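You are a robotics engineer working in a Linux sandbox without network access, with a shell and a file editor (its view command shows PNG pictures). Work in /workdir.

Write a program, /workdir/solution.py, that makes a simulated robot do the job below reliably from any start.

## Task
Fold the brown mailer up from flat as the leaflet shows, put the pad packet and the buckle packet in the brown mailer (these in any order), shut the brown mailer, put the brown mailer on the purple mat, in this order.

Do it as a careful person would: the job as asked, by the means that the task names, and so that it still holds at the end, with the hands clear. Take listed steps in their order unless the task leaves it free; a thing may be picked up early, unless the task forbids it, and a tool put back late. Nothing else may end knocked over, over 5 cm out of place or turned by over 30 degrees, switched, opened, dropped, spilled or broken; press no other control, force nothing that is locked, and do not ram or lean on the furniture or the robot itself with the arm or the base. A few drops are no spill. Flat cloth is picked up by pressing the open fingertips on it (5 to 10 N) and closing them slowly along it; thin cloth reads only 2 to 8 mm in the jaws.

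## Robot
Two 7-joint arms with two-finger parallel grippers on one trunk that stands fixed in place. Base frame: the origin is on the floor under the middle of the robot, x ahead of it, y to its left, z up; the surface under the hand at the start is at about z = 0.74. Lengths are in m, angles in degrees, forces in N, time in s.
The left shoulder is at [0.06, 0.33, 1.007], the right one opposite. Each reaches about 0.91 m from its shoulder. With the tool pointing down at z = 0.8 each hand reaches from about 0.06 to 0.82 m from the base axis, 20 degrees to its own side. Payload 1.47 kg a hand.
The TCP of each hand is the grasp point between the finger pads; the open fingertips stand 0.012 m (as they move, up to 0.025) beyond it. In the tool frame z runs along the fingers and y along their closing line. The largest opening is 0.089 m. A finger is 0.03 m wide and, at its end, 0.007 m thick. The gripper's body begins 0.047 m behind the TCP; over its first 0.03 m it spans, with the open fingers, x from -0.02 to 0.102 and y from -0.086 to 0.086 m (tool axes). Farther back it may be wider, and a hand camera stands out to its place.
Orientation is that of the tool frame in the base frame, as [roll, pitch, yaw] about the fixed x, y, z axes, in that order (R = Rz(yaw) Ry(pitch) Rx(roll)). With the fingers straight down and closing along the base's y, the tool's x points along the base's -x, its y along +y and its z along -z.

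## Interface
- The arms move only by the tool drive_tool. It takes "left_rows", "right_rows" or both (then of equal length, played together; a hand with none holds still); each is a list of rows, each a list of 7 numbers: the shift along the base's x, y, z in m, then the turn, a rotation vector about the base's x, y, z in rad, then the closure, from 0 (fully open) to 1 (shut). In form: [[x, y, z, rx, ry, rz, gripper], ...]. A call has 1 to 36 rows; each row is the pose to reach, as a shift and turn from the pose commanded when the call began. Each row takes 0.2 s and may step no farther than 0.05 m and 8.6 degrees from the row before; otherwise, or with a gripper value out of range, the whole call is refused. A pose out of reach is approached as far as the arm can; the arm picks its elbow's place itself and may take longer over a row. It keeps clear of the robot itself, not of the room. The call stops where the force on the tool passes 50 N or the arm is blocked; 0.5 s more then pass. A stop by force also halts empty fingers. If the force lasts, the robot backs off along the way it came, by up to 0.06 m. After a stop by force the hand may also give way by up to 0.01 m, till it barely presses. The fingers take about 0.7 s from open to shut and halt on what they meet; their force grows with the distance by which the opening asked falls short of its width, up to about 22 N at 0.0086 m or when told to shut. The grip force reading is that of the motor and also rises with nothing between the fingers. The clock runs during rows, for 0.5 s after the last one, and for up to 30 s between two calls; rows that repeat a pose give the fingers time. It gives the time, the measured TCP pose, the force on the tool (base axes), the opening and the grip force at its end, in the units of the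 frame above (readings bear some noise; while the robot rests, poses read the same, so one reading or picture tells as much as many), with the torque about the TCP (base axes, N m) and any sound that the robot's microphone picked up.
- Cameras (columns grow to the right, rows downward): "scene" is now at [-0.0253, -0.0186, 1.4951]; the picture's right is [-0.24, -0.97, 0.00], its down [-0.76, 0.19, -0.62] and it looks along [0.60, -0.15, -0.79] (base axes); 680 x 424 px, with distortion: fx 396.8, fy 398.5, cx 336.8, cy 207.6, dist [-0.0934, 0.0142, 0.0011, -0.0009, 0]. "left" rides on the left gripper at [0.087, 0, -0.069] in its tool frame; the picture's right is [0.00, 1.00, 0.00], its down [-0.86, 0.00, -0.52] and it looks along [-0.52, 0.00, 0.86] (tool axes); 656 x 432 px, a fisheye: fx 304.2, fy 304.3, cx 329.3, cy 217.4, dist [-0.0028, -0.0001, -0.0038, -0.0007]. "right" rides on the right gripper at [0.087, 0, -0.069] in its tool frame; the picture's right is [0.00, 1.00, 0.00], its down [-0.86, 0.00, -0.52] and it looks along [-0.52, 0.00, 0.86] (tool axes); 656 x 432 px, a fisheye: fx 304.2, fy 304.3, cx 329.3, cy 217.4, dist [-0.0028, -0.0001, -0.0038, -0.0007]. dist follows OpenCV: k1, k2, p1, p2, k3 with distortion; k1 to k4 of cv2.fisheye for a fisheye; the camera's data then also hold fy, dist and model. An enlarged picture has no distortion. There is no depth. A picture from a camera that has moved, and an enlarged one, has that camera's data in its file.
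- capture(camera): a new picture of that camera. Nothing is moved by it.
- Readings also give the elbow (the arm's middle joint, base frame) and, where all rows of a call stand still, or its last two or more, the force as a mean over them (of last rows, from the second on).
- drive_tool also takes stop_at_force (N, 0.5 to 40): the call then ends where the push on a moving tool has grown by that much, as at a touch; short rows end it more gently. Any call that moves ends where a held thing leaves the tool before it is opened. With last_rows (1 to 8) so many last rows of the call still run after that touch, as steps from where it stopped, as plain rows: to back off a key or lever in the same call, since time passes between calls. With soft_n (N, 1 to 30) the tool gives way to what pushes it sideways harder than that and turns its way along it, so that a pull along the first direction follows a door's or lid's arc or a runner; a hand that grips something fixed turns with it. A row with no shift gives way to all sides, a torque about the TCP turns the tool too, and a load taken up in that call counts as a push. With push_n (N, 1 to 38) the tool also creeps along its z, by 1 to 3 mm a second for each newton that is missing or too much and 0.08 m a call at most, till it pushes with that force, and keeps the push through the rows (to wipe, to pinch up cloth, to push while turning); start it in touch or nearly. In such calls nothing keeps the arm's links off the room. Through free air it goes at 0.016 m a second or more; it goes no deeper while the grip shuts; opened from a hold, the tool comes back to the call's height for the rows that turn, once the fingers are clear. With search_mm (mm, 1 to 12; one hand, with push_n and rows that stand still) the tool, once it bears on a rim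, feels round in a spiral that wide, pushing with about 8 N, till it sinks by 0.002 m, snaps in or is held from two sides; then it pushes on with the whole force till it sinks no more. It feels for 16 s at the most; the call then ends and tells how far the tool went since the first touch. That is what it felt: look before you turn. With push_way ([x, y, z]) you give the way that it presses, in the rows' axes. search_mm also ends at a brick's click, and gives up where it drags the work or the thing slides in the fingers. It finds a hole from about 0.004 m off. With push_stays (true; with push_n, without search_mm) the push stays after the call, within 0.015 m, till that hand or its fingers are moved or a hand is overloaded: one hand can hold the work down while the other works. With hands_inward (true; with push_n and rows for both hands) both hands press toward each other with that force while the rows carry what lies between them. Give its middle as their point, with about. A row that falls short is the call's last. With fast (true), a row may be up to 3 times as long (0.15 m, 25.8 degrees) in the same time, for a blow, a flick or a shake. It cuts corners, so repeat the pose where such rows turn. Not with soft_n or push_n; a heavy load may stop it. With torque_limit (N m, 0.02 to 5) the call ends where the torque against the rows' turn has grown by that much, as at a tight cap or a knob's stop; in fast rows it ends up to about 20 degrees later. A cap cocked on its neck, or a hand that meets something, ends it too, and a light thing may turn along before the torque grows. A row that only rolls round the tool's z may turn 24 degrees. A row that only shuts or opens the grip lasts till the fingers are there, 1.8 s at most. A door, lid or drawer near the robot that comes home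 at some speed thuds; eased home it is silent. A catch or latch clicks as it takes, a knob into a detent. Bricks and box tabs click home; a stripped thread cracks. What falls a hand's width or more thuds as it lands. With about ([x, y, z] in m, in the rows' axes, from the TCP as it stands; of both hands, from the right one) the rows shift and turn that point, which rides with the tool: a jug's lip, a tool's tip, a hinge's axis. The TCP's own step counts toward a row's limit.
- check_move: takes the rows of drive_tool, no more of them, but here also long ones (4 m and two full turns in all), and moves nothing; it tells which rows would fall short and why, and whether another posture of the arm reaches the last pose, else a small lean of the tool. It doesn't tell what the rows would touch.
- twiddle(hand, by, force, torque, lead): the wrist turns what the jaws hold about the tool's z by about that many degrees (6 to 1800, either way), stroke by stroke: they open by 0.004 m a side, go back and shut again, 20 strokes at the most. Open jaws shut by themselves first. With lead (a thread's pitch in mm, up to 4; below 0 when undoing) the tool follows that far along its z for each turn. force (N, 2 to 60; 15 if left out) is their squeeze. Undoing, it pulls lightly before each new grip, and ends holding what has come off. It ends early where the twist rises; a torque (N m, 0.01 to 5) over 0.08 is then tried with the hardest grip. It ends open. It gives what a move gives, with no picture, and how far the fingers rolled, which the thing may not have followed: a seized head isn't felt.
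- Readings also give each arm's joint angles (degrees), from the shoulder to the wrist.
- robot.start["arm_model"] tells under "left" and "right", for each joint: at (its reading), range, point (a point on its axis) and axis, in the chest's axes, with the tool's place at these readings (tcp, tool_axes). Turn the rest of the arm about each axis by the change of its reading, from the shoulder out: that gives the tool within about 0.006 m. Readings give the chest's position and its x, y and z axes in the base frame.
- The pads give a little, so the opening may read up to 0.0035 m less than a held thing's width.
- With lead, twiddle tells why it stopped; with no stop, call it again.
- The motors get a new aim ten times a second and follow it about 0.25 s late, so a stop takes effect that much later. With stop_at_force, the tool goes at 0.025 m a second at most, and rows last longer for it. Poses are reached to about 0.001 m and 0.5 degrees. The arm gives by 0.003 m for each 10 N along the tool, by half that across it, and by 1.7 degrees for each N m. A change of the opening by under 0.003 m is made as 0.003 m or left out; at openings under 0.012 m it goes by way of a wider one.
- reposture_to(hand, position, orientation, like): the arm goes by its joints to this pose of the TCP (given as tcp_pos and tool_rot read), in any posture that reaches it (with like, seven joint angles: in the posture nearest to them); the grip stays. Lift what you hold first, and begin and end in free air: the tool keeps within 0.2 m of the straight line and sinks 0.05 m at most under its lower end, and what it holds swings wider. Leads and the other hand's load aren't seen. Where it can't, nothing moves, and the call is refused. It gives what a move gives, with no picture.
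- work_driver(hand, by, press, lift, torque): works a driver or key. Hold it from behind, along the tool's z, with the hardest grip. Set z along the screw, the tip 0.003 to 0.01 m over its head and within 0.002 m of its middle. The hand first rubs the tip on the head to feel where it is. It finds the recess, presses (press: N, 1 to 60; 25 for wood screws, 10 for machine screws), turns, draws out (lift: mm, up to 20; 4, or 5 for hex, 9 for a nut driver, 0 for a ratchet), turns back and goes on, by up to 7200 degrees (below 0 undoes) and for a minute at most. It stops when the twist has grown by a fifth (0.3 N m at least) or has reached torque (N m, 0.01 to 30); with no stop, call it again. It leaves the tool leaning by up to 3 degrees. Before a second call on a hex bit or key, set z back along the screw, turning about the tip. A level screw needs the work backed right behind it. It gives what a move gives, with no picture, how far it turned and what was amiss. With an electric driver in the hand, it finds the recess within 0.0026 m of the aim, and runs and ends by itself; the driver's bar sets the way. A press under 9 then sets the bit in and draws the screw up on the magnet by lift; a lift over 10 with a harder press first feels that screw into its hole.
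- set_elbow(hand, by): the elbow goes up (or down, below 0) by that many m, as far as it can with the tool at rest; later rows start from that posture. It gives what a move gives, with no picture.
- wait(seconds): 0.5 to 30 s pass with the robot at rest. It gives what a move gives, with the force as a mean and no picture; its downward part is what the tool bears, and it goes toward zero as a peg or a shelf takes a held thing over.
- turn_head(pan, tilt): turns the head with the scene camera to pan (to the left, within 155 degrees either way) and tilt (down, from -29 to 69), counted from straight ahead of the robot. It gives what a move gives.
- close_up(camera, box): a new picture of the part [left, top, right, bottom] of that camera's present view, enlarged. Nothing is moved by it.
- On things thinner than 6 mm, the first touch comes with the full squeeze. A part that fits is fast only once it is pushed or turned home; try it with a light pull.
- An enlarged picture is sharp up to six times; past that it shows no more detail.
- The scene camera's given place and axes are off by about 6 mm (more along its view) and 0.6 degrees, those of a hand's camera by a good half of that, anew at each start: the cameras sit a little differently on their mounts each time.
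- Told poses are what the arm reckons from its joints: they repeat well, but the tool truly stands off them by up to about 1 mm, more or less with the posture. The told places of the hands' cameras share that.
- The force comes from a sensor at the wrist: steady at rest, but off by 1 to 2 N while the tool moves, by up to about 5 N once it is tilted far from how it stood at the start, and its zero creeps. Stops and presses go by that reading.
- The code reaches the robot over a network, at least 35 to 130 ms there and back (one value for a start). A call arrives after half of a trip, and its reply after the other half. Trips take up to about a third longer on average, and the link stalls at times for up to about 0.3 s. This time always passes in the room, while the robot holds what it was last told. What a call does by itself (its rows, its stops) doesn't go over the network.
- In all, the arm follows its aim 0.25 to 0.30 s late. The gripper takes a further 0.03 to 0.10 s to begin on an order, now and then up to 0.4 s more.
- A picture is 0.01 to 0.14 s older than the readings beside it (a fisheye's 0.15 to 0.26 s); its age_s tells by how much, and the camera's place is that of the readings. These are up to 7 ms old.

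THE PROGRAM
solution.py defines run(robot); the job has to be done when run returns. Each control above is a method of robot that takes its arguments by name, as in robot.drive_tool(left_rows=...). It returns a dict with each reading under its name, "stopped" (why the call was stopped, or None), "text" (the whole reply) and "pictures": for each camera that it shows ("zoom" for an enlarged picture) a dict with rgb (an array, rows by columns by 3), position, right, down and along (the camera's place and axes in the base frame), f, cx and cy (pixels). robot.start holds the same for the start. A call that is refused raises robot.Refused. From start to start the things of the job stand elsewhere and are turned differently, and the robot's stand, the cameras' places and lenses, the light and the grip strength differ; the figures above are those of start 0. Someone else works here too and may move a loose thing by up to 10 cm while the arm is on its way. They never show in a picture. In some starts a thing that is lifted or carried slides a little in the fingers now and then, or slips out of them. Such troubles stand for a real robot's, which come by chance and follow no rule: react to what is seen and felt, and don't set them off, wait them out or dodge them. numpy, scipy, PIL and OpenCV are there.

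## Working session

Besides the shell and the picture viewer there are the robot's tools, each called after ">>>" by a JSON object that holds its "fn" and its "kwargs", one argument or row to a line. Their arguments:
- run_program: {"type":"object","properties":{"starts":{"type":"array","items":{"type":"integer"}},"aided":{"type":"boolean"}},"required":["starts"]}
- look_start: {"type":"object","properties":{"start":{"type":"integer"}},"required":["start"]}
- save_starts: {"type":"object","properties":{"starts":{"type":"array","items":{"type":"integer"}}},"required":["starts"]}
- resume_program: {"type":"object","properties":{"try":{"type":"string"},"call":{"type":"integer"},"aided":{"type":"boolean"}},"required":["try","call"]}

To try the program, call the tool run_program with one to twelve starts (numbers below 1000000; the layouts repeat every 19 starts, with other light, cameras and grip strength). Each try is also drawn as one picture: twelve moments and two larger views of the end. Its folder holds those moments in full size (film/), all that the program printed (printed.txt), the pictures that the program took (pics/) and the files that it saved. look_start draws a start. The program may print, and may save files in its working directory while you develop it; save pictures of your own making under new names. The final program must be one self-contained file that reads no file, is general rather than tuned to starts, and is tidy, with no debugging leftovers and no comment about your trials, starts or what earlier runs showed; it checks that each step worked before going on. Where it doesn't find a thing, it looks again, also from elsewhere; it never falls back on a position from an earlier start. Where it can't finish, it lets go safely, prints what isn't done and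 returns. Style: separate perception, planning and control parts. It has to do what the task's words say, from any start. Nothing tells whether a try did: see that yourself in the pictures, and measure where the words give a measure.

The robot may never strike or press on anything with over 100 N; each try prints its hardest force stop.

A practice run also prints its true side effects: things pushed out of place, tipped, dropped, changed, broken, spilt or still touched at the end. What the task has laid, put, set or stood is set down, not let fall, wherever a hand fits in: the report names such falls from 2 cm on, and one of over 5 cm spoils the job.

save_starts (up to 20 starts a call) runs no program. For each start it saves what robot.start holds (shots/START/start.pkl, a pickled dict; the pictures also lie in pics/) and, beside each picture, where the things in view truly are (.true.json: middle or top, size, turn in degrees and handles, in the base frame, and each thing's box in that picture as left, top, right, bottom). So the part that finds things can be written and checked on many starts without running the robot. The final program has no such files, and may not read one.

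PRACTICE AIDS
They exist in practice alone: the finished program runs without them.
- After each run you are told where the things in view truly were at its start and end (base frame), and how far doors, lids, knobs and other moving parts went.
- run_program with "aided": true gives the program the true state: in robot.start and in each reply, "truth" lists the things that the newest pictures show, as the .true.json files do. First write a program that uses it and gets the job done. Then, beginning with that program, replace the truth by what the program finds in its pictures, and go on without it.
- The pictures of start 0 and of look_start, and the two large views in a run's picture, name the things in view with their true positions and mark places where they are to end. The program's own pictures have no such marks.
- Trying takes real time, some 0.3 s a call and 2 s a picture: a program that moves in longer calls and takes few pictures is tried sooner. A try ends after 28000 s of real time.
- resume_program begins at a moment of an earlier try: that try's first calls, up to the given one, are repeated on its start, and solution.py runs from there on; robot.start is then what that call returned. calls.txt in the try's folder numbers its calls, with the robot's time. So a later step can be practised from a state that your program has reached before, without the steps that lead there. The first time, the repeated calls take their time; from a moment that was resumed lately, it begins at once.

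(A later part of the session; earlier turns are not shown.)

View /workdir/pics/t.png

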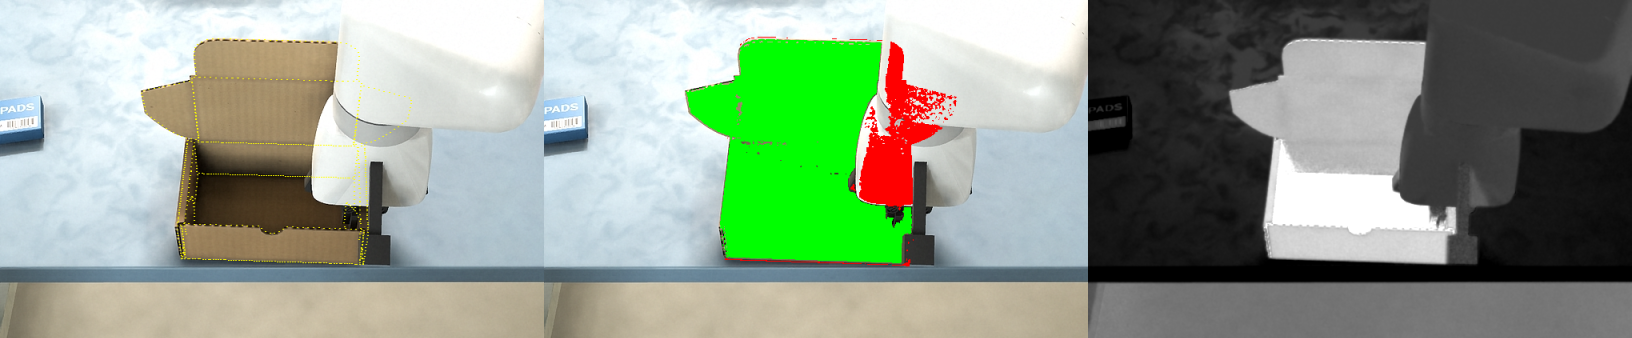

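>>> {"fn": "run_program", "kwargs": {
  "starts": [160,161,162,163,164,165,166,167,168,169,170,171],
  "aided": true
}}

```text
start 160: the program ran to its end; ended at 1181 s after 579 calls; force stops 1, the hardest at 50 N; side effects: none; picture: runs/080_start160/film.png
truly, at the start (base frame, m): brown mailer middle [0.43, -0.156, 0.742], turned -60.0 degrees; pad packet middle [0.345, 0.15, 0.748], turned 4.0 degrees; brown mailer inside top [0.434, -0.154, 0.743], turned -60.0 degrees; buckle packet middle [0.55, 0.197, 0.748], turned -36.0 degrees; purple mat top [0.47, -0.45, 0.742], turned -90.0 degrees; brown mailer left inner wall middle [0.34, 0.0, 0.742], turned to 0.0 degrees (shut 90.0, open 0.0); brown mailer left wall top middle [0.355, -0.027, 0.742], turned to 0.0 degrees (shut 90.0, open 0.0); brown mailer left back ear middle [0.444, -0.024, 0.742], turned to 0.0 degrees (shut 90.0, open 0.0); brown mailer left outer wall middle [0.371, -0.055, 0.742], turned to 0.0 degrees (shut 90.0, open 0.0); brown mailer right front ear middle [0.416, -0.288, 0.742], turned to -0.0 degrees (shut 90.0, open 0.0); brown mailer left lid wing middle [0.518, 0.008, 0.742], turned to 0.0 degrees (shut 90.0, open 0.0); brown mailer front wall middle [0.361, -0.196, 0.742], turned to -0.0 degrees (shut 90.0, open 0.0); brown mailer right outer wall middle [0.489, -0.257, 0.742], turned to 1.1 degrees (shut 90.0, open 0.0); brown mailer right wall top middle [0.505, -0.285, 0.743], turned to 0.0 degrees (shut 90.0, open 0.0); brown mailer left front ear middle [0.308, -0.102, 0.742], turned to 0.0 degrees (shut 90.0, open 0.0); brown mailer right inner wall middle [0.52, -0.311, 0.743], turned to 0.0 degrees (shut 90.0, open 0.0)
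truly, at the end (base frame, m): brown mailer middle [0.469, -0.45, 0.743], turned -90.0 degrees; pad packet middle [0.475, -0.423, 0.753], turned 180.0 degrees; brown mailer lid middle [0.47, -0.45, 0.798], turned to 91.2 degrees (shut 90.0, open 0.0); brown mailer front wall middle [0.417, -0.45, 0.772], turned to 89.3 degrees (shut 90.0, open 0.0); brown mailer left wall top middle [0.469, -0.365, 0.8], turned to 92.4 degrees (shut 90.0, open 0.0); brown mailer tuck flap middle [0.42, -0.45, 0.771], turned to 88.3 degrees (shut 90.0, open 0.0); brown mailer right wall top middle [0.47, -0.535, 0.8], turned to 92.7 degrees (shut 90.0, open 0.0); brown mailer left front ear middle [0.439, -0.365, 0.771], turned to 89.7 degrees (shut 90.0, open 0.0); brown mailer left lid wing middle [0.47, -0.373, 0.778], turned to 88.9 degrees (shut 90.0, open 0.0); brown mailer left inner wall middle [0.469, -0.369, 0.773], turned to 86.8 degrees (shut 90.0, open 0.0); brown mailer left outer wall middle [0.469, -0.362, 0.772], turned to 89.5 degrees (shut 90.0, open 0.0); brown mailer right front ear middle [0.44, -0.535, 0.771], turned to 89.5 degrees (shut 90.0, open 0.0); brown mailer right lid wing middle [0.471, -0.528, 0.778], turned to 88.9 degrees (shut 90.0, open 0.0); brown mailer right inner wall middle [0.47, -0.532, 0.773], turned to 86.6 degrees (shut 90.0, open 0.0); brown mailer right outer wall middle [0.47, -0.539, 0.772], turned to 89.5 degrees (shut 90.0, open 0.0); brown mailer back wall middle [0.52, -0.45, 0.772], turned to 91.1 degrees (shut 90.0, open 0.0)
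truly, parts that move: brown mailer left inner wall turns from 90 (shut) to 0 (open) degrees: 0 at the start, 0 to 110.2 on the way, 86.8 at the end; brown mailer left wall top turns from 90 (shut) to 0 (open) degrees: 0 at the start, -0.5 to 94.2 on the way, 92.4 at the end; brown mailer left back ear turns from 90 (shut) to 0 (open) degrees: 0 at the start, -67 to 159.7 on the way, 89.5 at the end; brown mailer left outer wall turns from 90 (shut) to 0 (open) degrees: 0 at the start, -0.8 to 90.5 on the way, 89.5 at the end; brown mailer right front ear turns from 90 (shut) to 0 (open) degrees: -0 at the start, -71.6 to 160.3 on the way, 89.5 at the end; brown mailer left lid wing turns from 90 (shut) to 0 (open) degrees: 0 at the start, 0 to 152.9 on the way, 88.9 at the end; brown mailer front wall turns from 90 (shut) to 0 (open) degrees: -0 at the start, -0 to 159 on the way, 89.3 at the end; brown mailer right outer wall turns from 90 (shut) to 0 (open) degrees: 1.1 at the start, -0 to 90.5 on the way, 89.5 at the end

start 161: the program ran to its end; ended at 894 s after 433 calls; force stops 1, the hardest at 50 N; side effects: none; picture: runs/080_start161/film.png
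truly, at the start (base frame, m): brown mailer middle [0.458, -0.076, 0.741], turned -19.0 degrees; pad packet middle [0.355, 0.307, 0.748], turned 22.0 degrees; brown mailer inside top [0.46, -0.072, 0.743], turned -19.0 degrees; buckle packet middle [0.64, 0.28, 0.748], turned 134.0 degrees; purple mat top [0.47, -0.35, 0.742], turned -90.0 degrees; brown mailer front wall middle [0.432, -0.151, 0.741], turned to 0.0 degrees (shut 90.0, open 0.0); brown mailer right front ear middle [0.534, -0.186, 0.741], turned to -0.0 degrees (shut 90.0, open 0.0); brown mailer left front ear middle [0.331, -0.115, 0.741], turned to -0.0 degrees (shut 90.0, open 0.0); brown mailer right outer wall middle [0.569, -0.115, 0.741], turned to -0.0 degrees (shut 90.0, open 0.0); brown mailer left outer wall middle [0.348, -0.038, 0.741], turned to -0.0 degrees (shut 90.0, open 0.0); brown mailer right wall top middle [0.599, -0.125, 0.741], turned to -0.0 degrees (shut 90.0, open 0.0); brown mailer back wall middle [0.485, 0.0, 0.741], turned to -0.0 degrees (shut 90.0, open 0.0); brown mailer left wall top middle [0.318, -0.027, 0.741], turned to -0.0 degrees (shut 90.0, open 0.0); brown mailer left lid wing middle [0.418, 0.106, 0.741], turned to 0.0 degrees (shut 90.0, open 0.0); brown mailer right inner wall middle [0.628, -0.135, 0.741], turned to -0.0 degrees (shut 90.0, open 0.0); brown mailer right back ear middle [0.586, -0.037, 0.741], turned to 0.0 degrees (shut 90.0, open 0.0)
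truly, at the end (base frame, m): brown mailer middle [0.471, -0.35, 0.743], turned -91.0 degrees; pad packet middle [0.477, -0.324, 0.753], turned 179.0 degrees; brown mailer right wall top middle [0.471, -0.436, 0.8], turned to 92.7 degrees (shut 90.0, open 0.0); brown mailer right front ear middle [0.441, -0.435, 0.771], turned to 89.6 degrees (shut 90.0, open 0.0); brown mailer lid middle [0.472, -0.35, 0.798], turned to 91.2 degrees (shut 90.0, open 0.0); brown mailer front wall middle [0.42, -0.35, 0.772], turned to 89.3 degrees (shut 90.0, open 0.0); brown mailer tuck flap middle [0.423, -0.35, 0.771], turned to 88.3 degrees (shut 90.0, open 0.0); brown mailer right lid wing middle [0.472, -0.428, 0.778], turned to 88.9 degrees (shut 90.0, open 0.0); brown mailer right inner wall middle [0.471, -0.432, 0.773], turned to 86.6 degrees (shut 90.0, open 0.0); brown mailer right outer wall middle [0.471, -0.439, 0.772], turned to 89.5 degrees (shut 90.0, open 0.0); brown mailer left wall top middle [0.472, -0.265, 0.8], turned to 92.3 degrees (shut 90.0, open 0.0); brown mailer back wall middle [0.522, -0.351, 0.772], turned to 91.1 degrees (shut 90.0, open 0.0); brown mailer left front ear middle [0.443, -0.265, 0.771], turned to 89.7 degrees (shut 90.0, open 0.0); brown mailer left lid wing middle [0.473, -0.273, 0.778], turned to 88.9 degrees (shut 90.0, open 0.0); brown mailer left inner wall middle [0.472, -0.269, 0.773], turned to 87.0 degrees (shut 90.0, open 0.0); brown mailer left outer wall middle [0.472, -0.262, 0.772], turned to 89.5 degrees (shut 90.0, open 0.0)
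truly, parts that move: brown mailer front wall turns from 90 (shut) to 0 (open) degrees: 0 at the start, 0 to 156.7 on the way, 89.3 at the end; brown mailer right front ear turns from 90 (shut) to 0 (open) degrees: -0 at the start, -64.2 to 159.9 on the way, 89.6 at the end; brown mailer left front ear turns from 90 (shut) to 0 (open) degrees: -0 at the start, -64.2 to 162.5 on the way, 89.7 at the end; brown mailer right outer wall turns from 90 (shut) to 0 (open) degrees: -0 at the start, -0 to 90.5 on the way, 89.5 at the end; brown mailer left outer wall turns from 90 (shut) to 0 (open) degrees: -0 at the start, -0.5 to 90.5 on the way, 89.5 at the end; brown mailer right wall top turns from 90 (shut) to 0 (open) degrees: -0 at the start, -0 to 94.3 on the way, 92.7 at the end; brown mailer back wall turns from 90 (shut) to 0 (open) degrees: -0 at the start, -0 to 160.9 on the way, 91.1 at the end; brown mailer left wall top turns from 90 (shut) to 0 (open) degrees: -0 at the start, -0.6 to 94.3 on the way, 92.3 at the end

start 162: the program ran to its end; ended at 830 s after 407 calls; force stops 0; side effects: none; picture: runs/080_start162/film.png
truly, at the start (base frame, m): brown mailer middle [0.483, 0.019, 0.741], turned -103.0 degrees; pad packet middle [0.728, 0.32, 0.748], turned -75.0 degrees; brown mailer inside top [0.486, 0.018, 0.743], turned -103.0 degrees; buckle packet middle [0.71, 0.427, 0.748], turned -177.0 degrees; purple mat top [0.57, -0.35, 0.742], turned -90.0 degrees; brown mailer right wall top middle [0.449, -0.126, 0.741], turned to -0.0 degrees (shut 90.0, open 0.0); brown mailer right inner wall middle [0.442, -0.156, 0.741], turned to -0.0 degrees (shut 90.0, open 0.0); brown mailer right outer wall middle [0.456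, -0.095, 0.741], turned to -0.0 degrees (shut 90.0, open 0.0); lamp box middle [0.46, 0.771, 0.761], turned -3.0 degrees; brown mailer right front ear middle [0.382, -0.068, 0.741], turned to -0.0 degrees (shut 90.0, open 0.0); brown mailer right back ear middle [0.535, -0.104, 0.741], turned to 0.0 degrees (shut 90.0, open 0.0); brown mailer right lid wing middle [0.615, -0.112, 0.741], turned to 0.0 degrees (shut 90.0, open 0.0); brown mailer front wall middle [0.405, 0.037, 0.741], turned to 0.0 degrees (shut 90.0, open 0.0); brown mailer back wall middle [0.561, 0.001, 0.741], turned to -0.0 degrees (shut 90.0, open 0.0); pad box middle [0.46, 0.859, 0.756], turned -2.0 degrees; brown mailer lid middle [0.637, -0.017, 0.741], turned to -0.0 degrees (shut 90.0, open 0.0)
truly, at the end (base frame, m): brown mailer middle [0.573, -0.351, 0.743], turned -89.0 degrees; pad packet middle [0.577, -0.321, 0.753], turned -179.0 degrees; brown mailer front wall middle [0.521, -0.351, 0.772], turned to 89.3 degrees (shut 90.0, open 0.0); brown mailer tuck flap middle [0.524, -0.351, 0.771], turned to 88.3 degrees (shut 90.0, open 0.0); brown mailer right wall top middle [0.573, -0.436, 0.8], turned to 92.6 degrees (shut 90.0, open 0.0); brown mailer right front ear middle [0.544, -0.436, 0.771], turned to 89.6 degrees (shut 90.0, open 0.0); brown mailer lid middle [0.573, -0.351, 0.798], turned to 91.2 degrees (shut 90.0, open 0.0); brown mailer right lid wing middle [0.574, -0.427, 0.778], turned to 90.3 degrees (shut 90.0, open 0.0); brown mailer right inner wall middle [0.573, -0.432, 0.773], turned to 86.7 degrees (shut 90.0, open 0.0); brown mailer right outer wall middle [0.574, -0.439, 0.772], turned to 89.5 degrees (shut 90.0, open 0.0); brown mailer left wall top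 middle [0.572, -0.265, 0.8], turned to 92.3 degrees (shut 90.0, open 0.0); brown mailer left front ear middle [0.543, -0.266, 0.771], turned to 89.7 degrees (shut 90.0, open 0.0); brown mailer left lid wing middle [0.573, -0.273, 0.778], turned to 88.9 degrees (shut 90.0, open 0.0); brown mailer left inner wall middle [0.572, -0.269, 0.773], turned to 86.9 degrees (shut 90.0, open 0.0); brown mailer left outer wall middle [0.572, -0.262, 0.772], turned to 89.5 degrees (shut 90.0, open 0.0); brown mailer back wall middle [0.624, -0.35, 0.772], turned to 91.1 degrees (shut 90.0, open 0.0)
truly, parts that move: brown mailer right wall top turns from 90 (shut) to 0 (open) degrees: -0 at the start, -0 to 94.2 on the way, 92.6 at the end; brown mailer right inner wall turns from 90 (shut) to 0 (open) degrees: -0 at the start, -0 to 109.7 on the way, 86.7 at the end; brown mailer right outer wall turns from 90 (shut) to 0 (open) degrees: -0 at the start, -0 to 90.5 on the way, 89.5 at the end; brown mailer right front ear turns from 90 (shut) to 0 (open) degrees: -0 at the start, -60.5 to 160.4 on the way, 89.6 at the end; brown mailer right back ear turns from 90 (shut) to 0 (open) degrees: 0 at the start, -69.3 to 155.8 on the way, 89.5 at the end; brown mailer right lid wing turns from 90 (shut) to 0 (open) degrees: 0 at the start, -9 to 155.4 on the way, 90.3 at the end; brown mailer front wall turns from 90 (shut) to 0 (open) degrees: 0 at the start, -0.1 to 155.5 on the way, 89.3 at the end; brown mailer back wall turns from 90 (shut) to 0 (open) degrees: -0 at the start, -0 to 160.2 on the way, 91.1 at the end

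start 163: the program ran to its end; ended at 831 s after 404 calls; force stops 0; side effects: none; picture: runs/080_start163/film.png
truly, at the start (base frame, m): brown mailer middle [0.52, -0.035, 0.741], turned -118.0 degrees; pad packet middle [0.529, 0.342, 0.748], turned 41.0 degrees; brown mailer inside top [0.523, -0.037, 0.743], turned -118.0 degrees; buckle packet middle [0.42, 0.247, 0.748], turned -129.0 degrees; purple mat top [0.57, -0.35, 0.742], turned -90.0 degrees; brown mailer right wall top middle [0.45, -0.167, 0.741], turned to -0.0 degrees (shut 90.0, open 0.0); brown mailer right inner wall middle [0.436, -0.194, 0.741], turned to -0.0 degrees (shut 90.0, open 0.0); brown mailer right outer wall middle [0.465, -0.139, 0.741], turned to -0.0 degrees (shut 90.0, open 0.0); brown mailer right front ear middle [0.4, -0.094, 0.741], turned to -0.0 degrees (shut 90.0, open 0.0); brown mailer right back ear middle [0.539, -0.167, 0.741], turned to 0.0 degrees (shut 90.0, open 0.0); brown mailer front wall middle [0.449, 0.002, 0.741], turned to 0.0 degrees (shut 90.0, open 0.0); brown mailer left front ear middle [0.5, 0.096, 0.741], turned to -0.0 degrees (shut 90.0, open 0.0); brown mailer back wall middle [0.591, -0.073, 0.741], turned to -0.0 degrees (shut 90.0, open 0.0); brown mailer right lid wing middle [0.615, -0.196, 0.741], turned to 0.0 degrees (shut 90.0, open 0.0); brown mailer left inner wall middle [0.604, 0.124, 0.741], turned to -0.0 degrees (shut 90.0, open 0.0); brown mailer left wall top middle [0.589, 0.096, 0.741], turned to -0.0 degrees (shut 90.0, open 0.0)
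truly, at the end (base frame, m): brown mailer middle [0.571, -0.35, 0.743], turned -89.0 degrees; pad packet middle [0.574, -0.325, 0.753], turned 0.0 degrees; brown mailer front wall middle [0.52, -0.351, 0.772], turned to 89.3 degrees (shut 90.0, open 0.0); brown mailer tuck flap middle [0.523, -0.351, 0.771], turned to 88.4 degrees (shut 90.0, open 0.0); brown mailer right wall top middle [0.572, -0.436, 0.8], turned to 92.5 degrees (shut 90.0, open 0.0); brown mailer right front ear middle [0.543, -0.436, 0.771], turned to 89.5 degrees (shut 90.0, open 0.0); brown mailer lid middle [0.572, -0.35, 0.798], turned to 91.2 degrees (shut 90.0, open 0.0); brown mailer right lid wing middle [0.573, -0.428, 0.778], turned to 89.4 degrees (shut 90.0, open 0.0); brown mailer right inner wall middle [0.572, -0.432, 0.773], turned to 86.8 degrees (shut 90.0, open 0.0); brown mailer right outer wall middle [0.572, -0.439, 0.772], turned to 89.5 degrees (shut 90.0, open 0.0); brown mailer left wall top middle [0.571, -0.265, 0.8], turned to 92.7 degrees (shut 90.0, open 0.0); brown mailer left front ear middle [0.541, -0.266, 0.771], turned to 89.6 degrees (shut 90.0, open 0.0); brown mailer left lid wing middle [0.572, -0.273, 0.778], turned to 88.9 degrees (shut 90.0, open 0.0); brown mailer left inner wall middle [0.571, -0.269, 0.773], turned to 86.6 degrees (shut 90.0, open 0.0); brown mailer left outer wall middle [0.571, -0.262, 0.772], turned to 89.5 degrees (shut 90.0, open 0.0); brown mailer back wall middle [0.622, -0.35, 0.772], turned to 91.1 degrees (shut 90.0, open 0.0)
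truly, parts that move: brown mailer right wall top turns from 90 (shut) to 0 (open) degrees: -0 at the start, -0 to 94.4 on the way, 92.5 at the end; brown mailer right inner wall turns from 90 (shut) to 0 (open) degrees: -0 at the start, -0 to 109.9 on the way, 86.8 at the end; brown mailer right outer wall turns from 90 (shut) to 0 (open) degrees: -0 at the start, -0 to 90.5 on the way, 89.5 at the end; brown mailer right front ear turns from 90 (shut) to 0 (open) degrees: -0 at the start, -59.2 to 157.9 on the way, 89.5 at the end; brown mailer right back ear turns from 90 (shut) to 0 (open) degrees: 0 at the start, -72.6 to 156.3 on the way, 89.5 at the end; brown mailer front wall turns from 90 (shut) to 0 (open) degrees: 0 at the start, -0.1 to 155.1 on the way, 89.3 at the end; brown mailer left front ear turns from 90 (shut) to 0 (open) degrees: -0 at the start, -59.2 to 162 on the way, 89.6 at the end; brown mailer back wall turns from 90 (shut) to 0 (open) degrees: -0 at the start, -0 to 161.1 on the way, 91.1 at the end

start 164: the program ran to its end; ended at 907 s after 441 calls; force stops 0; side effects: none; picture: runs/080_start164/film.png
truly, at the start (base frame, m): brown mailer middle [0.617, 0.097, 0.741], turned -151.0 degrees; pad packet middle [0.526, 0.332, 0.748], turned 158.0 degrees; brown mailer inside top [0.619, 0.093, 0.743], turned -151.0 degrees; buckle packet middle [0.775, 0.319, 0.748], turned -137.0 degrees; purple mat top [0.62, -0.4, 0.742], turned -90.0 degrees; brown mailer right inner wall middle [0.46, 0.009, 0.741], turned to -0.0 degrees (shut 90.0, open 0.0); brown mailer right wall top middle [0.487, 0.024, 0.741], turned to -0.0 degrees (shut 90.0, open 0.0); brown mailer right back ear middle [0.562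, -0.024, 0.741], turned to 0.0 degrees (shut 90.0, open 0.0); brown mailer right lid wing middle [0.61, -0.089, 0.741], turned to 0.0 degrees (shut 90.0, open 0.0); brown mailer right outer wall middle [0.515, 0.04, 0.741], turned to -0.0 degrees (shut 90.0, open 0.0); brown mailer right front ear middle [0.485, 0.113, 0.741], turned to -0.0 degrees (shut 90.0, open 0.0); brown mailer back wall middle [0.656, 0.027, 0.741], turned to -0.0 degrees (shut 90.0, open 0.0); brown mailer lid middle [0.695, -0.041, 0.741], turned to -0.0 degrees (shut 90.0, open 0.0); brown mailer front wall middle [0.578, 0.166, 0.741], turned to 0.0 degrees (shut 90.0, open 0.0); brown mailer tuck flap middle [0.731, -0.106, 0.741], turned to -0.0 degrees (shut 90.0, open 0.0)
truly, at the end (base frame, m): brown mailer middle [0.62, -0.401, 0.743], turned -89.0 degrees; pad packet middle [0.621, -0.375, 0.753], turned 1.0 degrees; brown mailer front wall middle [0.568, -0.402, 0.772], turned to 89.3 degrees (shut 90.0, open 0.0); brown mailer tuck flap middle [0.571, -0.402, 0.771], turned to 88.3 degrees (shut 90.0, open 0.0); brown mailer lid middle [0.621, -0.401, 0.798], turned to 91.3 degrees (shut 90.0, open 0.0); brown mailer right front ear middle [0.592, -0.487, 0.771], turned to 89.5 degrees (shut 90.0, open 0.0); brown mailer right wall top middle [0.621, -0.486, 0.8], turned to 92.5 degrees (shut 90.0, open 0.0); brown mailer left front ear middle [0.589, -0.317, 0.771], turned to 89.6 degrees (shut 90.0, open 0.0); brown mailer left wall top middle [0.619, -0.316, 0.8], turned to 92.8 degrees (shut 90.0, open 0.0); brown mailer right lid wing middle [0.622, -0.479, 0.778], turned to 88.9 degrees (shut 90.0, open 0.0); brown mailer right inner wall middle [0.621, -0.483, 0.773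], turned to 86.8 degrees (shut 90.0, open 0.0); brown mailer right outer wall middle [0.621, -0.49, 0.772], turned to 89.5 degrees (shut 90.0, open 0.0); brown mailer left lid wing middle [0.62, -0.324, 0.778], turned to 88.9 degrees (shut 90.0, open 0.0); brown mailer left inner wall middle [0.619, -0.32, 0.772], turned to 86.5 degrees (shut 90.0, open 0.0); brown mailer left outer wall middle [0.619, -0.313, 0.772], turned to 89.5 degrees (shut 90.0, open 0.0); brown mailer back wall middle [0.671, -0.4, 0.772], turned to 91.1 degrees (shut 90.0, open 0.0)
truly, parts that move: brown mailer right inner wall turns from 90 (shut) to 0 (open) degrees: -0 at the start, -0 to 110.1 on the way, 86.8 at the end; brown mailer right wall top turns from 90 (shut) to 0 (open) degrees: -0 at the start, -0 to 94.3 on the way, 92.5 at the end; brown mailer right back ear turns from 90 (shut) to 0 (open) degrees: 0 at the start, -71.9 to 154 on the way, 89.5 at the end; brown mailer right lid wing turns from 90 (shut) to 0 (open) degrees: 0 at the start, -7.8 to 151.6 on the way, 88.9 at the end; brown mailer right outer wall turns from 90 (shut) to 0 (open) degrees: -0 at the start, -0 to 90.4 on the way, 89.5 at the end; brown mailer right front ear turns from 90 (shut) to 0 (open) degrees: -0 at the start, -61.6 to 159.8 on the way, 89.5 at the end; brown mailer back wall turns from 90 (shut) to 0 (open) degrees: -0 at the start, -0.2 to 161.2 on the way, 91.1 at the end; brown mailer lid turns from 90 (shut) to 0 (open) degrees: -0 at the start, -7 to 91.3 on the way, 91.3 at the end

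start 165: the program ran to its end; ended at 834 s after 420 calls; force stops 0; side effects: none; picture: runs/080_start165/film.png
truly, at the start (base frame, m): brown mailer middle [0.478, -0.043, 0.741], turned -170.0 degrees; pad packet middle [0.414, 0.206, 0.748], turned -100.0 degrees; brown mailer inside top [0.479, -0.047, 0.743], turned -170.0 degrees; buckle packet middle [0.575, 0.192, 0.748], turned -61.0 degrees; purple mat top [0.52, -0.45, 0.742], turned -90.0 degrees; brown mailer tuck flap middle [0.518, -0.273, 0.741], turned to -0.0 degrees (shut 90.0, open 0.0); brown mailer lid middle [0.505, -0.199, 0.741], turned to -0.0 degrees (shut 90.0, open 0.0); brown mailer right lid wing middle [0.409, -0.216, 0.741], turned to 0.0 degrees (shut 90.0, open 0.0); brown mailer back wall middle [0.492, -0.122, 0.741], turned to -0.0 degrees (shut 90.0, open 0.0); brown mailer right back ear middle [0.386, -0.139, 0.741], turned to 0.0 degrees (shut 90.0, open 0.0); brown mailer left lid wing middle [0.602, -0.183, 0.741], turned to 0.0 degrees (shut 90.0, open 0.0); brown mailer left back ear middle [0.598, -0.102, 0.741], turned to 0.0 degrees (shut 90.0, open 0.0); brown mailer right outer wall middle [0.363, -0.063, 0.741], turned to -0.0 degrees (shut 90.0, open 0.0); brown mailer right wall top middle [0.332, -0.068, 0.741], turned to -0.0 degrees (shut 90.0, open 0.0); brown mailer front wall middle [0.465, 0.036, 0.741], turned to 0.0 degrees (shut 90.0, open 0.0); brown mailer right inner wall middle [0.301, -0.073, 0.741], turned to -0.0 degrees (shut 90.0, open 0.0)
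truly, at the end (base frame, m): brown mailer middle [0.518, -0.45, 0.743], turned -90.0 degrees; pad packet middle [0.524, -0.422, 0.753], turned 180.0 degrees; brown mailer front wall middle [0.466, -0.45, 0.772], turned to 89.3 degrees (shut 90.0, open 0.0); brown mailer tuck flap middle [0.469, -0.45, 0.771], turned to 88.4 degrees (shut 90.0, open 0.0); brown mailer lid middle [0.518, -0.45, 0.798], turned to 91.2 degrees (shut 90.0, open 0.0); brown mailer left wall top middle [0.517, -0.365, 0.8], turned to 92.6 degrees (shut 90.0, open 0.0); brown mailer left front ear middle [0.488, -0.365, 0.771], turned to 89.7 degrees (shut 90.0, open 0.0); brown mailer right wall top middle [0.518, -0.535, 0.8], turned to 91.3 degrees (shut 90.0, open 0.0); brown mailer left lid wing middle [0.518, -0.373, 0.778], turned to 88.9 degrees (shut 90.0, open 0.0); brown mailer right front ear middle [0.489, -0.535, 0.771], turned to 89.5 degrees (shut 90.0, open 0.0); brown mailer left inner wall middle [0.517, -0.369, 0.773], turned to 86.7 degrees (shut 90.0, open 0.0); brown mailer left outer wall middle [0.517, -0.362, 0.772], turned to 89.5 degrees (shut 90.0, open 0.0); brown mailer right lid wing middle [0.519, -0.527, 0.778], turned to 89.2 degrees (shut 90.0, open 0.0); brown mailer right inner wall middle [0.518, -0.531, 0.773], turned to 88.0 degrees (shut 90.0, open 0.0); brown mailer right outer wall middle [0.518, -0.539, 0.772], turned to 89.5 degrees (shut 90.0, open 0.0); brown mailer back wall middle [0.569, -0.45, 0.772], turned to 91.1 degrees (shut 90.0, open 0.0)
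truly, parts that move: brown mailer tuck flap turns from 90 (shut) to 0 (open) degrees: -0 at the start, -0.2 to 124.8 on the way, 88.4 at the end; brown mailer lid turns from 90 (shut) to 0 (open) degrees: -0 at the start, -13.5 to 91.3 on the way, 91.2 at the end; brown mailer right lid wing turns from 90 (shut) to 0 (open) degrees: 0 at the start, -7.9 to 153.2 on the way, 89.2 at the end; brown mailer back wall turns from 90 (shut) to 0 (open) degrees: -0 at the start, -0 to 160.8 on the way, 91.1 at the end; brown mailer right back ear turns from 90 (shut) to 0 (open) degrees: 0 at the start, -71.2 to 155.1 on the way, 89.4 at the end; brown mailer left lid wing turns from 90 (shut) to 0 (open) degrees: 0 at the start, 0 to 152.2 on the way, 88.9 at the end; brown mailer left back ear turns from 90 (shut) to 0 (open) degrees: 0 at the start, -71.2 to 156.6 on the way, 89.5 at the end; brown mailer right outer wall turns from 90 (shut) to 0 (open) degrees: -0 at the start, -0 to 90.5 on the way, 89.5 at the end

start 166: the program ran to its end; ended at 845 s after 420 calls; force stops 0; side effects: none; picture: runs/080_start166/film.png
truly, at the start (base frame, m): brown mailer middle [0.576, -0.029, 0.742], turned -134.0 degrees; pad packet middle [0.738, 0.236, 0.748], turned 176.0 degrees; brown mailer inside top [0.579, -0.032, 0.744], turned -134.0 degrees; buckle packet middle [0.584, 0.221, 0.748], turned -37.0 degrees; purple mat top [0.57, -0.35, 0.742], turned -90.0 degrees; brown mailer right inner wall middle [0.451, -0.158, 0.743], turned to -0.0 degrees (shut 90.0, open 0.0); brown mailer right wall top middle [0.472, -0.135, 0.743], turned to -0.0 degrees (shut 90.0, open 0.0); brown mailer right back ear middle [0.557, -0.161,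 0.743], turned to -0.0 degrees (shut 90.0, open 0.0); brown mailer right outer wall middle [0.494, -0.113, 0.742], turned to -0.0 degrees (shut 90.0, open 0.0); brown mailer right lid wing middle [0.622, -0.21, 0.743], turned to 0.2 degrees (shut 90.0, open 0.0); brown mailer right front ear middle [0.445, -0.051, 0.742], turned to -0.0 degrees (shut 90.0, open 0.0); brown mailer back wall middle [0.634, -0.085, 0.743], turned to 0.1 degrees (shut 90.0, open 0.0); lamp box middle [0.46, 0.771, 0.761], turned -3.0 degrees; brown mailer lid middle [0.69, -0.14, 0.743], turned to 0.0 degrees (shut 90.0, open 0.0); brown mailer front wall middle [0.519, 0.027, 0.742], turned to 0.0 degrees (shut 90.0, open 0.0); brown mailer tuck flap middle [0.743, -0.192, 0.743], turned to -0.0 degrees (shut 90.0, open 0.0)
truly, at the end (base frame, m): brown mailer middle [0.567, -0.351, 0.743], turned -90.0 degrees; pad packet middle [0.571, -0.325, 0.753], turned -1.0 degrees; brown mailer front wall middle [0.515, -0.35, 0.772], turned to 89.3 degrees (shut 90.0, open 0.0); brown mailer right wall top middle [0.566, -0.436, 0.8], turned to 92.4 degrees (shut 90.0, open 0.0); brown mailer tuck flap middle [0.518, -0.35, 0.771], turned to 88.4 degrees (shut 90.0, open 0.0); brown mailer right front ear middle [0.537, -0.435, 0.771], turned to 89.5 degrees (shut 90.0, open 0.0); brown mailer lid middle [0.567, -0.351, 0.798], turned to 91.2 degrees (shut 90.0, open 0.0); brown mailer right lid wing middle [0.567, -0.428, 0.778], turned to 88.9 degrees (shut 90.0, open 0.0); brown mailer right inner wall middle [0.566, -0.432, 0.773], turned to 86.9 degrees (shut 90.0, open 0.0); brown mailer right outer wall middle [0.566, -0.439, 0.772], turned to 89.5 degrees (shut 90.0, open 0.0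); brown mailer left wall top middle [0.568, -0.265, 0.8], turned to 93.0 degrees (shut 90.0, open 0.0); brown mailer left front ear middle [0.538, -0.265, 0.771], turned to 89.7 degrees (shut 90.0, open 0.0); brown mailer left lid wing middle [0.568, -0.273, 0.778], turned to 89.1 degrees (shut 90.0, open 0.0); brown mailer left inner wall middle [0.567, -0.269, 0.772], turned to 86.3 degrees (shut 90.0, open 0.0); brown mailer left outer wall middle [0.568, -0.262, 0.772], turned to 89.5 degrees (shut 90.0, open 0.0); brown mailer back wall middle [0.618, -0.351, 0.772], turned to 91.1 degrees (shut 90.0, open 0.0)
truly, parts that move: brown mailer right inner wall turns from 90 (shut) to 0 (open) degrees: -0 at the start, -0 to 109.2 on the way, 86.9 at the end; brown mailer right wall top turns from 90 (shut) to 0 (open) degrees: -0 at the start, -0 to 94.9 on the way, 92.4 at the end; brown mailer right back ear turns from 90 (shut) to 0 (open) degrees: -0 at the start, -71.4 to 154.6 on the way, 89.5 at the end; brown mailer right outer wall turns from 90 (shut) to 0 (open) degrees: -0 at the start, -0 to 90.4 on the way, 89.5 at the end; brown mailer right lid wing turns from 90 (shut) to 0 (open) degrees: 0.2 at the start, -8.9 to 152.5 on the way, 88.9 at the end; brown mailer right front ear turns from 90 (shut) to 0 (open) degrees: -0 at the start, -61.5 to 160.6 on the way, 89.5 at the end; brown mailer back wall turns from 90 (shut) to 0 (open) degrees: 0.1 at the start, -0 to 160.6 on the way, 91.1 at the end; brown mailer lid turns from 90 (shut) to 0 (open) degrees: 0 at the start, -13.8 to 91.3 on the way, 91.2 at the end

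start 167: the program ran to its end; ended at 832 s after 412 calls; force stops 0; side effects: none; picture: runs/080_start167/film.png
truly, at the start (base frame, m): brown mailer middle [0.533, -0.028, 0.741], turned -179.0 degrees; pad packet middle [0.62, 0.221, 0.748], turned -102.0 degrees; brown mailer inside top [0.533, -0.032, 0.743], turned -179.0 degrees; buckle packet middle [0.448, 0.176, 0.748], turned -33.0 degrees; purple mat top [0.52, -0.4, 0.742], turned -90.0 degrees; brown mailer front wall middle [0.531, 0.052, 0.741], turned to 0.0 degrees (shut 90.0, open 0.0); brown mailer right lid wing middle [0.439, -0.189, 0.741], turned to 0.0 degrees (shut 90.0, open 0.0); brown mailer left front ear middle [0.638, 0.053, 0.741], turned to -0.0 degrees (shut 90.0, open 0.0); brown mailer right back ear middle [0.427, -0.109, 0.741], turned to 0.0 degrees (shut 90.0, open 0.0); brown mailer lid middle [0.537, -0.186, 0.741], turned to -0.0 degrees (shut 90.0, open 0.0); brown mailer back wall middle [0.535, -0.108, 0.741], turned to -0.0 degrees (shut 90.0, open 0.0); brown mailer right front ear middle [0.423, 0.048, 0.741], turned to -0.0 degrees (shut 90.0, open 0.0); brown mailer right outer wall middle [0.416, -0.031, 0.741], turned to -0.0 degrees (shut 90.0, open 0.0); brown mailer right wall top middle [0.384, -0.032, 0.741], turned to -0.0 degrees (shut 90.0, open 0.0); brown mailer tuck flap middle [0.539, -0.261, 0.741], turned to -0.0 degrees (shut 90.0, open 0.0); brown mailer right inner wall middle [0.353, -0.033, 0.741], turned to -0.0 degrees (shut 90.0, open 0.0)
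truly, at the end (base frame, m): brown mailer middle [0.519, -0.398, 0.743], turned -90.0 degrees; pad packet middle [0.523, -0.373, 0.753], turned -179.0 degrees; brown mailer front wall middle [0.467, -0.399, 0.772], turned to 89.3 degrees (shut 90.0, open 0.0); brown mailer tuck flap middle [0.47, -0.399, 0.771], turned to 88.3 degrees (shut 90.0, open 0.0); brown mailer lid middle [0.52, -0.398, 0.798], turned to 91.2 degrees (shut 90.0, open 0.0); brown mailer right wall top middle [0.52, -0.484, 0.8], turned to 92.5 degrees (shut 90.0, open 0.0); brown mailer right front ear middle [0.49, -0.484, 0.771], turned to 89.4 degrees (shut 90.0, open 0.0); brown mailer right lid wing middle [0.521, -0.476, 0.778], turned to 88.9 degrees (shut 90.0, open 0.0); brown mailer left wall top middle [0.519, -0.313, 0.8], turned to 92.7 degrees (shut 90.0, open 0.0); brown mailer right inner wall middle [0.52, -0.48, 0.773], turned to 86.8 degrees (shut 90.0, open 0.0); brown mailer right outer wall middle [0.52, -0.487, 0.772], turned to 89.5 degrees (shut 90.0, open 0.0); brown mailer left front ear middle [0.489, -0.314, 0.771], turned to 89.7 degrees (shut 90.0, open 0.0); brown mailer left lid wing middle [0.52, -0.321, 0.778], turned to 88.9 degrees (shut 90.0, open 0.0); brown mailer left inner wall middle [0.519, -0.317, 0.773], turned to 86.6 degrees (shut 90.0, open 0.0); brown mailer left outer wall middle [0.519, -0.31, 0.772], turned to 89.5 degrees (shut 90.0, open 0.0); brown mailer back wall middle [0.57, -0.398, 0.772], turned to 91.1 degrees (shut 90.0, open 0.0)
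truly, parts that move: brown mailer front wall turns from 90 (shut) to 0 (open) degrees: 0 at the start, 0 to 155.1 on the way, 89.3 at the end; brown mailer right lid wing turns from 90 (shut) to 0 (open) degrees: 0 at the start, -9.9 to 152.9 on the way, 88.9 at the end; brown mailer left front ear turns from 90 (shut) to 0 (open) degrees: -0 at the start, -59.3 to 162.6 on the way, 89.7 at the end; brown mailer right back ear turns from 90 (shut) to 0 (open) degrees: 0 at the start, -57.6 to 154.3 on the way, 89.5 at the end; brown mailer lid turns from 90 (shut) to 0 (open) degrees: -0 at the start, -7.1 to 91.3 on the way, 91.2 at the end; brown mailer back wall turns from 90 (shut) to 0 (open) degrees: -0 at the start, -0 to 157.1 on the way, 91.1 at the end; brown mailer right front ear turns from 90 (shut) to 0 (open) degrees: -0 at the start, -59.3 to 160 on the way, 89.4 at the end; brown mailer right outer wall turns from 90 (shut) to 0 (open) degrees: -0 at the start, -0 to 90.4 on the way, 89.5 at the end

start 168: the program ran to its end; ended at 834 s after 401 calls; force stops 0; side effects: none; picture: runs/080_start168/film.png
truly, at the start (base frame, m): brown mailer middle [0.539, 0.054, 0.741], turned -46.0 degrees; pad packet middle [0.469, 0.433, 0.748], turned -47.0 degrees; brown mailer inside top [0.542, 0.057, 0.743], turned -46.0 degrees; buckle packet middle [0.477, 0.309, 0.748], turned -40.0 degrees; purple mat top [0.57, -0.3, 0.742], turned -90.0 degrees; brown mailer left lid wing middle [0.586, 0.234, 0.741], turned to 0.0 degrees (shut 90.0, open 0.0); brown mailer left back ear middle [0.521, 0.186, 0.741], turned to 0.0 degrees (shut 90.0, open 0.0); brown mailer tuck flap middle [0.707, 0.216, 0.741], turned to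 -0.0 degrees (shut 90.0, open 0.0); brown mailer lid middle [0.653, 0.164, 0.741], turned to -0.0 degrees (shut 90.0, open 0.0); brown mailer left inner wall middle [0.414, 0.183, 0.741], turned to -0.0 degrees (shut 90.0, open 0.0); brown mailer left wall top middle [0.436, 0.161, 0.741], turned to -0.0 degrees (shut 90.0, open 0.0); brown mailer left outer wall middle [0.458, 0.138, 0.741], turned to -0.0 degrees (shut 90.0, open 0.0); brown mailer back wall middle [0.597, 0.109, 0.741], turned to -0.0 degrees (shut 90.0, open 0.0); brown mailer front wall middle [0.481, -0.001, 0.741], turned to 0.0 degrees (shut 90.0, open 0.0); brown mailer left front ear middle [0.408, 0.077, 0.741], turned to -0.0 degrees (shut 90.0, open 0.0); brown mailer right front ear middle [0.557, -0.078, 0.741], turned to -0.0 degrees (shut 90.0, open 0.0)
truly, at the end (base frame, m): brown mailer middle [0.574, -0.301, 0.743], turned -90.0 degrees; pad packet middle [0.577, -0.274, 0.753], turned -179.0 degrees; brown mailer right wall top middle [0.575, -0.386, 0.8], turned to 92.4 degrees (shut 90.0, open 0.0); brown mailer right front ear middle [0.545, -0.386, 0.771], turned to 89.5 degrees (shut 90.0, open 0.0); brown mailer front wall middle [0.522, -0.301, 0.772], turned to 89.3 degrees (shut 90.0, open 0.0); brown mailer tuck flap middle [0.525, -0.301, 0.771], turned to 88.3 degrees (shut 90.0, open 0.0); brown mailer right lid wing middle [0.575, -0.378, 0.778], turned to 88.9 degrees (shut 90.0, open 0.0); brown mailer right outer wall middle [0.575, -0.389, 0.772], turned to 89.5 degrees (shut 90.0, open 0.0); brown mailer right inner wall middle [0.575, -0.382, 0.773], turned to 86.9 degrees (shut 90.0, open 0.0); brown mailer lid middle [0.575, -0.301, 0.798], turned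 to 91.2 degrees (shut 90.0, open 0.0); brown mailer left wall top middle [0.574, -0.216, 0.8], turned to 92.5 degrees (shut 90.0, open 0.0); brown mailer left front ear middle [0.544, -0.216, 0.771], turned to 89.6 degrees (shut 90.0, open 0.0); brown mailer left lid wing middle [0.575, -0.223, 0.778], turned to 88.9 degrees (shut 90.0, open 0.0); brown mailer back wall middle [0.625, -0.301, 0.772], turned to 91.1 degrees (shut 90.0, open 0.0); brown mailer left inner wall middle [0.574, -0.219, 0.773], turned to 86.8 degrees (shut 90.0, open 0.0); brown mailer left outer wall middle [0.574, -0.212, 0.772], turned to 89.5 degrees (shut 90.0, open 0.0)
truly, parts that move: brown mailer left lid wing turns from 90 (shut) to 0 (open) degrees: 0 at the start, 0 to 154 on the way, 88.9 at the end; brown mailer left back ear turns from 90 (shut) to 0 (open) degrees: 0 at the start, -71.5 to 158.7 on the way, 89.5 at the end; brown mailer tuck flap turns from 90 (shut) to 0 (open) degrees: -0 at the start, -0 to 125.5 on the way, 88.3 at the end; brown mailer lid turns from 90 (shut) to 0 (open) degrees: -0 at the start, -14.6 to 91.3 on the way, 91.2 at the end; brown mailer left inner wall turns from 90 (shut) to 0 (open) degrees: -0 at the start, -0 to 109.2 on the way, 86.8 at the end; brown mailer left wall top turns from 90 (shut) to 0 (open) degrees: -0 at the start, -0.6 to 94.3 on the way, 92.5 at the end; brown mailer left outer wall turns from 90 (shut) to 0 (open) degrees: -0 at the start, -1.1 to 90.5 on the way, 89.5 at the end; brown mailer back wall turns from 90 (shut) to 0 (open) degrees: -0 at the start, -0 to 160.8 on the way, 91.1 at the end

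start 169: the program ran to its end; ended at 892 s after 428 calls; force stops 1, the hardest at 50 N; side effects: none; picture: runs/080_start169/film.png
truly, at the start (base frame, m): brown mailer middle [0.422, 0.023, 0.741], turned -113.0 degrees; pad packet middle [0.326, 0.305, 0.748], turned 27.0 degrees; brown mailer inside top [0.426, 0.021, 0.743], turned -113.0 degrees; buckle packet middle [0.641, 0.149, 0.748], turned -164.0 degrees; purple mat top [0.47, -0.4, 0.742], turned -90.0 degrees; brown mailer right inner wall middle [0.352, -0.143, 0.741], turned to -0.0 degrees (shut 90.0, open 0.0); brown mailer right back ear middle [0.453, -0.106, 0.741], turned to 0.0 degrees (shut 90.0, open 0.0); brown mailer right wall top middle [0.364, -0.114, 0.741], turned to -0.0 degrees (shut 90.0, open 0.0); brown mailer right outer wall middle [0.376, -0.085, 0.741], turned to -0.0 degrees (shut 90.0, open 0.0); brown mailer right lid wing middle [0.53, -0.129, 0.741], turned to 0.0 degrees (shut 90.0, open 0.0); brown mailer left front ear middle [0.391, 0.152, 0.741], turned to -0.0 degrees (shut 90.0, open 0.0); brown mailer left wall top middle [0.48, 0.16, 0.741], turned to -0.0 degrees (shut 90.0, open 0.0); brown mailer left outer wall middle [0.467, 0.131, 0.741], turned to -0.0 degrees (shut 90.0, open 0.0); brown mailer left inner wall middle [0.492, 0.189, 0.741], turned to -0.0 degrees (shut 90.0, open 0.0); brown mailer right front ear middle [0.308, -0.045, 0.741], turned to -0.0 degrees (shut 90.0, open 0.0); brown mailer back wall middle [0.496, -0.008, 0.741], turned to -0.0 degrees (shut 90.0, open 0.0)
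truly, at the end (base frame, m): brown mailer middle [0.47, -0.4, 0.743], turned -89.0 degrees; pad packet middle [0.473, -0.372, 0.753], turned -180.0 degrees; brown mailer lid middle [0.47, -0.4, 0.798], turned to 91.2 degrees (shut 90.0, open 0.0); brown mailer right wall top middle [0.471, -0.485, 0.8], turned to 92.6 degrees (shut 90.0, open 0.0); brown mailer front wall middle [0.418, -0.401, 0.772], turned to 89.3 degrees (shut 90.0, open 0.0); brown mailer tuck flap middle [0.421, -0.401, 0.771], turned to 88.4 degrees (shut 90.0, open 0.0); brown mailer right front ear middle [0.441, -0.485, 0.771], turned to 89.6 degrees (shut 90.0, open 0.0); brown mailer right lid wing middle [0.471, -0.477, 0.778], turned to 89.0 degrees (shut 90.0, open 0.0); brown mailer left wall top middle [0.468, -0.315, 0.8], turned to 93.0 degrees (shut 90.0, open 0.0); brown mailer right inner wall middle [0.471, -0.481, 0.773], turned to 86.7 degrees (shut 90.0, open 0.0); brown mailer right outer wall middle [0.471, -0.488, 0.772], turned to 89.5 degrees (shut 90.0, open 0.0); brown mailer left front ear middle [0.439, -0.315, 0.771], turned to 89.6 degrees (shut 90.0, open 0.0); brown mailer left lid wing middle [0.47, -0.323, 0.778], turned to 88.9 degrees (shut 90.0, open 0.0); brown mailer left inner wall middle [0.469, -0.319, 0.772], turned to 86.3 degrees (shut 90.0, open 0.0); brown mailer left outer wall middle [0.468, -0.311, 0.772], turned to 89.5 degrees (shut 90.0, open 0.0); brown mailer back wall middle [0.52, -0.399, 0.772], turned to 91.1 degrees (shut 90.0, open 0.0)
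truly, parts that move: brown mailer right inner wall turns from 90 (shut) to 0 (open) degrees: -0 at the start, -0 to 110.2 on the way, 86.7 at the end; brown mailer right back ear turns from 90 (shut) to 0 (open) degrees: 0 at the start, -74.3 to 154.9 on the way, 89.4 at the end; brown mailer right wall top turns from 90 (shut) to 0 (open) degrees: -0 at the start, -0 to 94.4 on the way, 92.6 at the end; brown mailer right outer wall turns from 90 (shut) to 0 (open) degrees: -0 at the start, -0 to 90.4 on the way, 89.5 at the end; brown mailer right lid wing turns from 90 (shut) to 0 (open) degrees: 0 at the start, -8.1 to 153.7 on the way, 89 at the end; brown mailer left front ear turns from 90 (shut) to 0 (open) degrees: -0 at the start, -47.6 to 161.3 on the way, 89.6 at the end; brown mailer left wall top turns from 90 (shut) to 0 (open) degrees: -0 at the start, -0.6 to 94.7 on the way, 93 at the end; brown mailer left outer wall turns from 90 (shut) to 0 (open) degrees: -0 at the start, -0.9 to 90.5 on the way, 89.5 at the end

start 170: the program ran to its end; ended at 925 s after 428 calls; force stops 0; side effects: none; picture: runs/080_start170/film.png
truly, at the start (base frame, m): brown mailer middle [0.606, -0.087, 0.741], turned 136.0 degrees; pad packet middle [0.736, 0.1, 0.748], turned 164.0 degrees; brown mailer inside top [0.603, -0.09, 0.743], turned 136.0 degrees; buckle packet middle [0.585, 0.179, 0.748], turned -152.0 degrees; purple mat top [0.57, -0.45, 0.742], turned -90.0 degrees; brown mailer right inner wall middle [0.476, 0.037, 0.741], turned to -0.0 degrees (shut 90.0, open 0.0); brown mailer tuck flap middle [0.445, -0.255, 0.741], turned to -0.0 degrees (shut 90.0, open 0.0); brown mailer right wall top middle [0.498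, 0.016, 0.741], turned to -0.0 degrees (shut 90.0, open 0.0); brown mailer right outer wall middle [0.521, -0.006, 0.741], turned to -0.0 degrees (shut 90.0, open 0.0); brown mailer right front ear middle [0.582, 0.044, 0.741], turned to -0.0 degrees (shut 90.0, open 0.0); brown mailer lid middle [0.496, -0.201, 0.741], turned to -0.0 degrees (shut 90.0, open 0.0); brown mailer right lid wing middle [0.425, -0.134, 0.741], turned to 0.0 degrees (shut 90.0, open 0.0); brown mailer right back ear middle [0.474, -0.069, 0.741], turned to 0.0 degrees (shut 90.0, open 0.0); brown mailer left lid wing middle [0.567, -0.269, 0.741], turned to 0.0 degrees (shut 90.0, open 0.0); brown mailer back wall middle [0.55, -0.145, 0.741], turned to -0.0 degrees (shut 90.0, open 0.0); brown mailer left back ear middle [0.629, -0.218, 0.741], turned to 0.0 degrees (shut 90.0, open 0.0)
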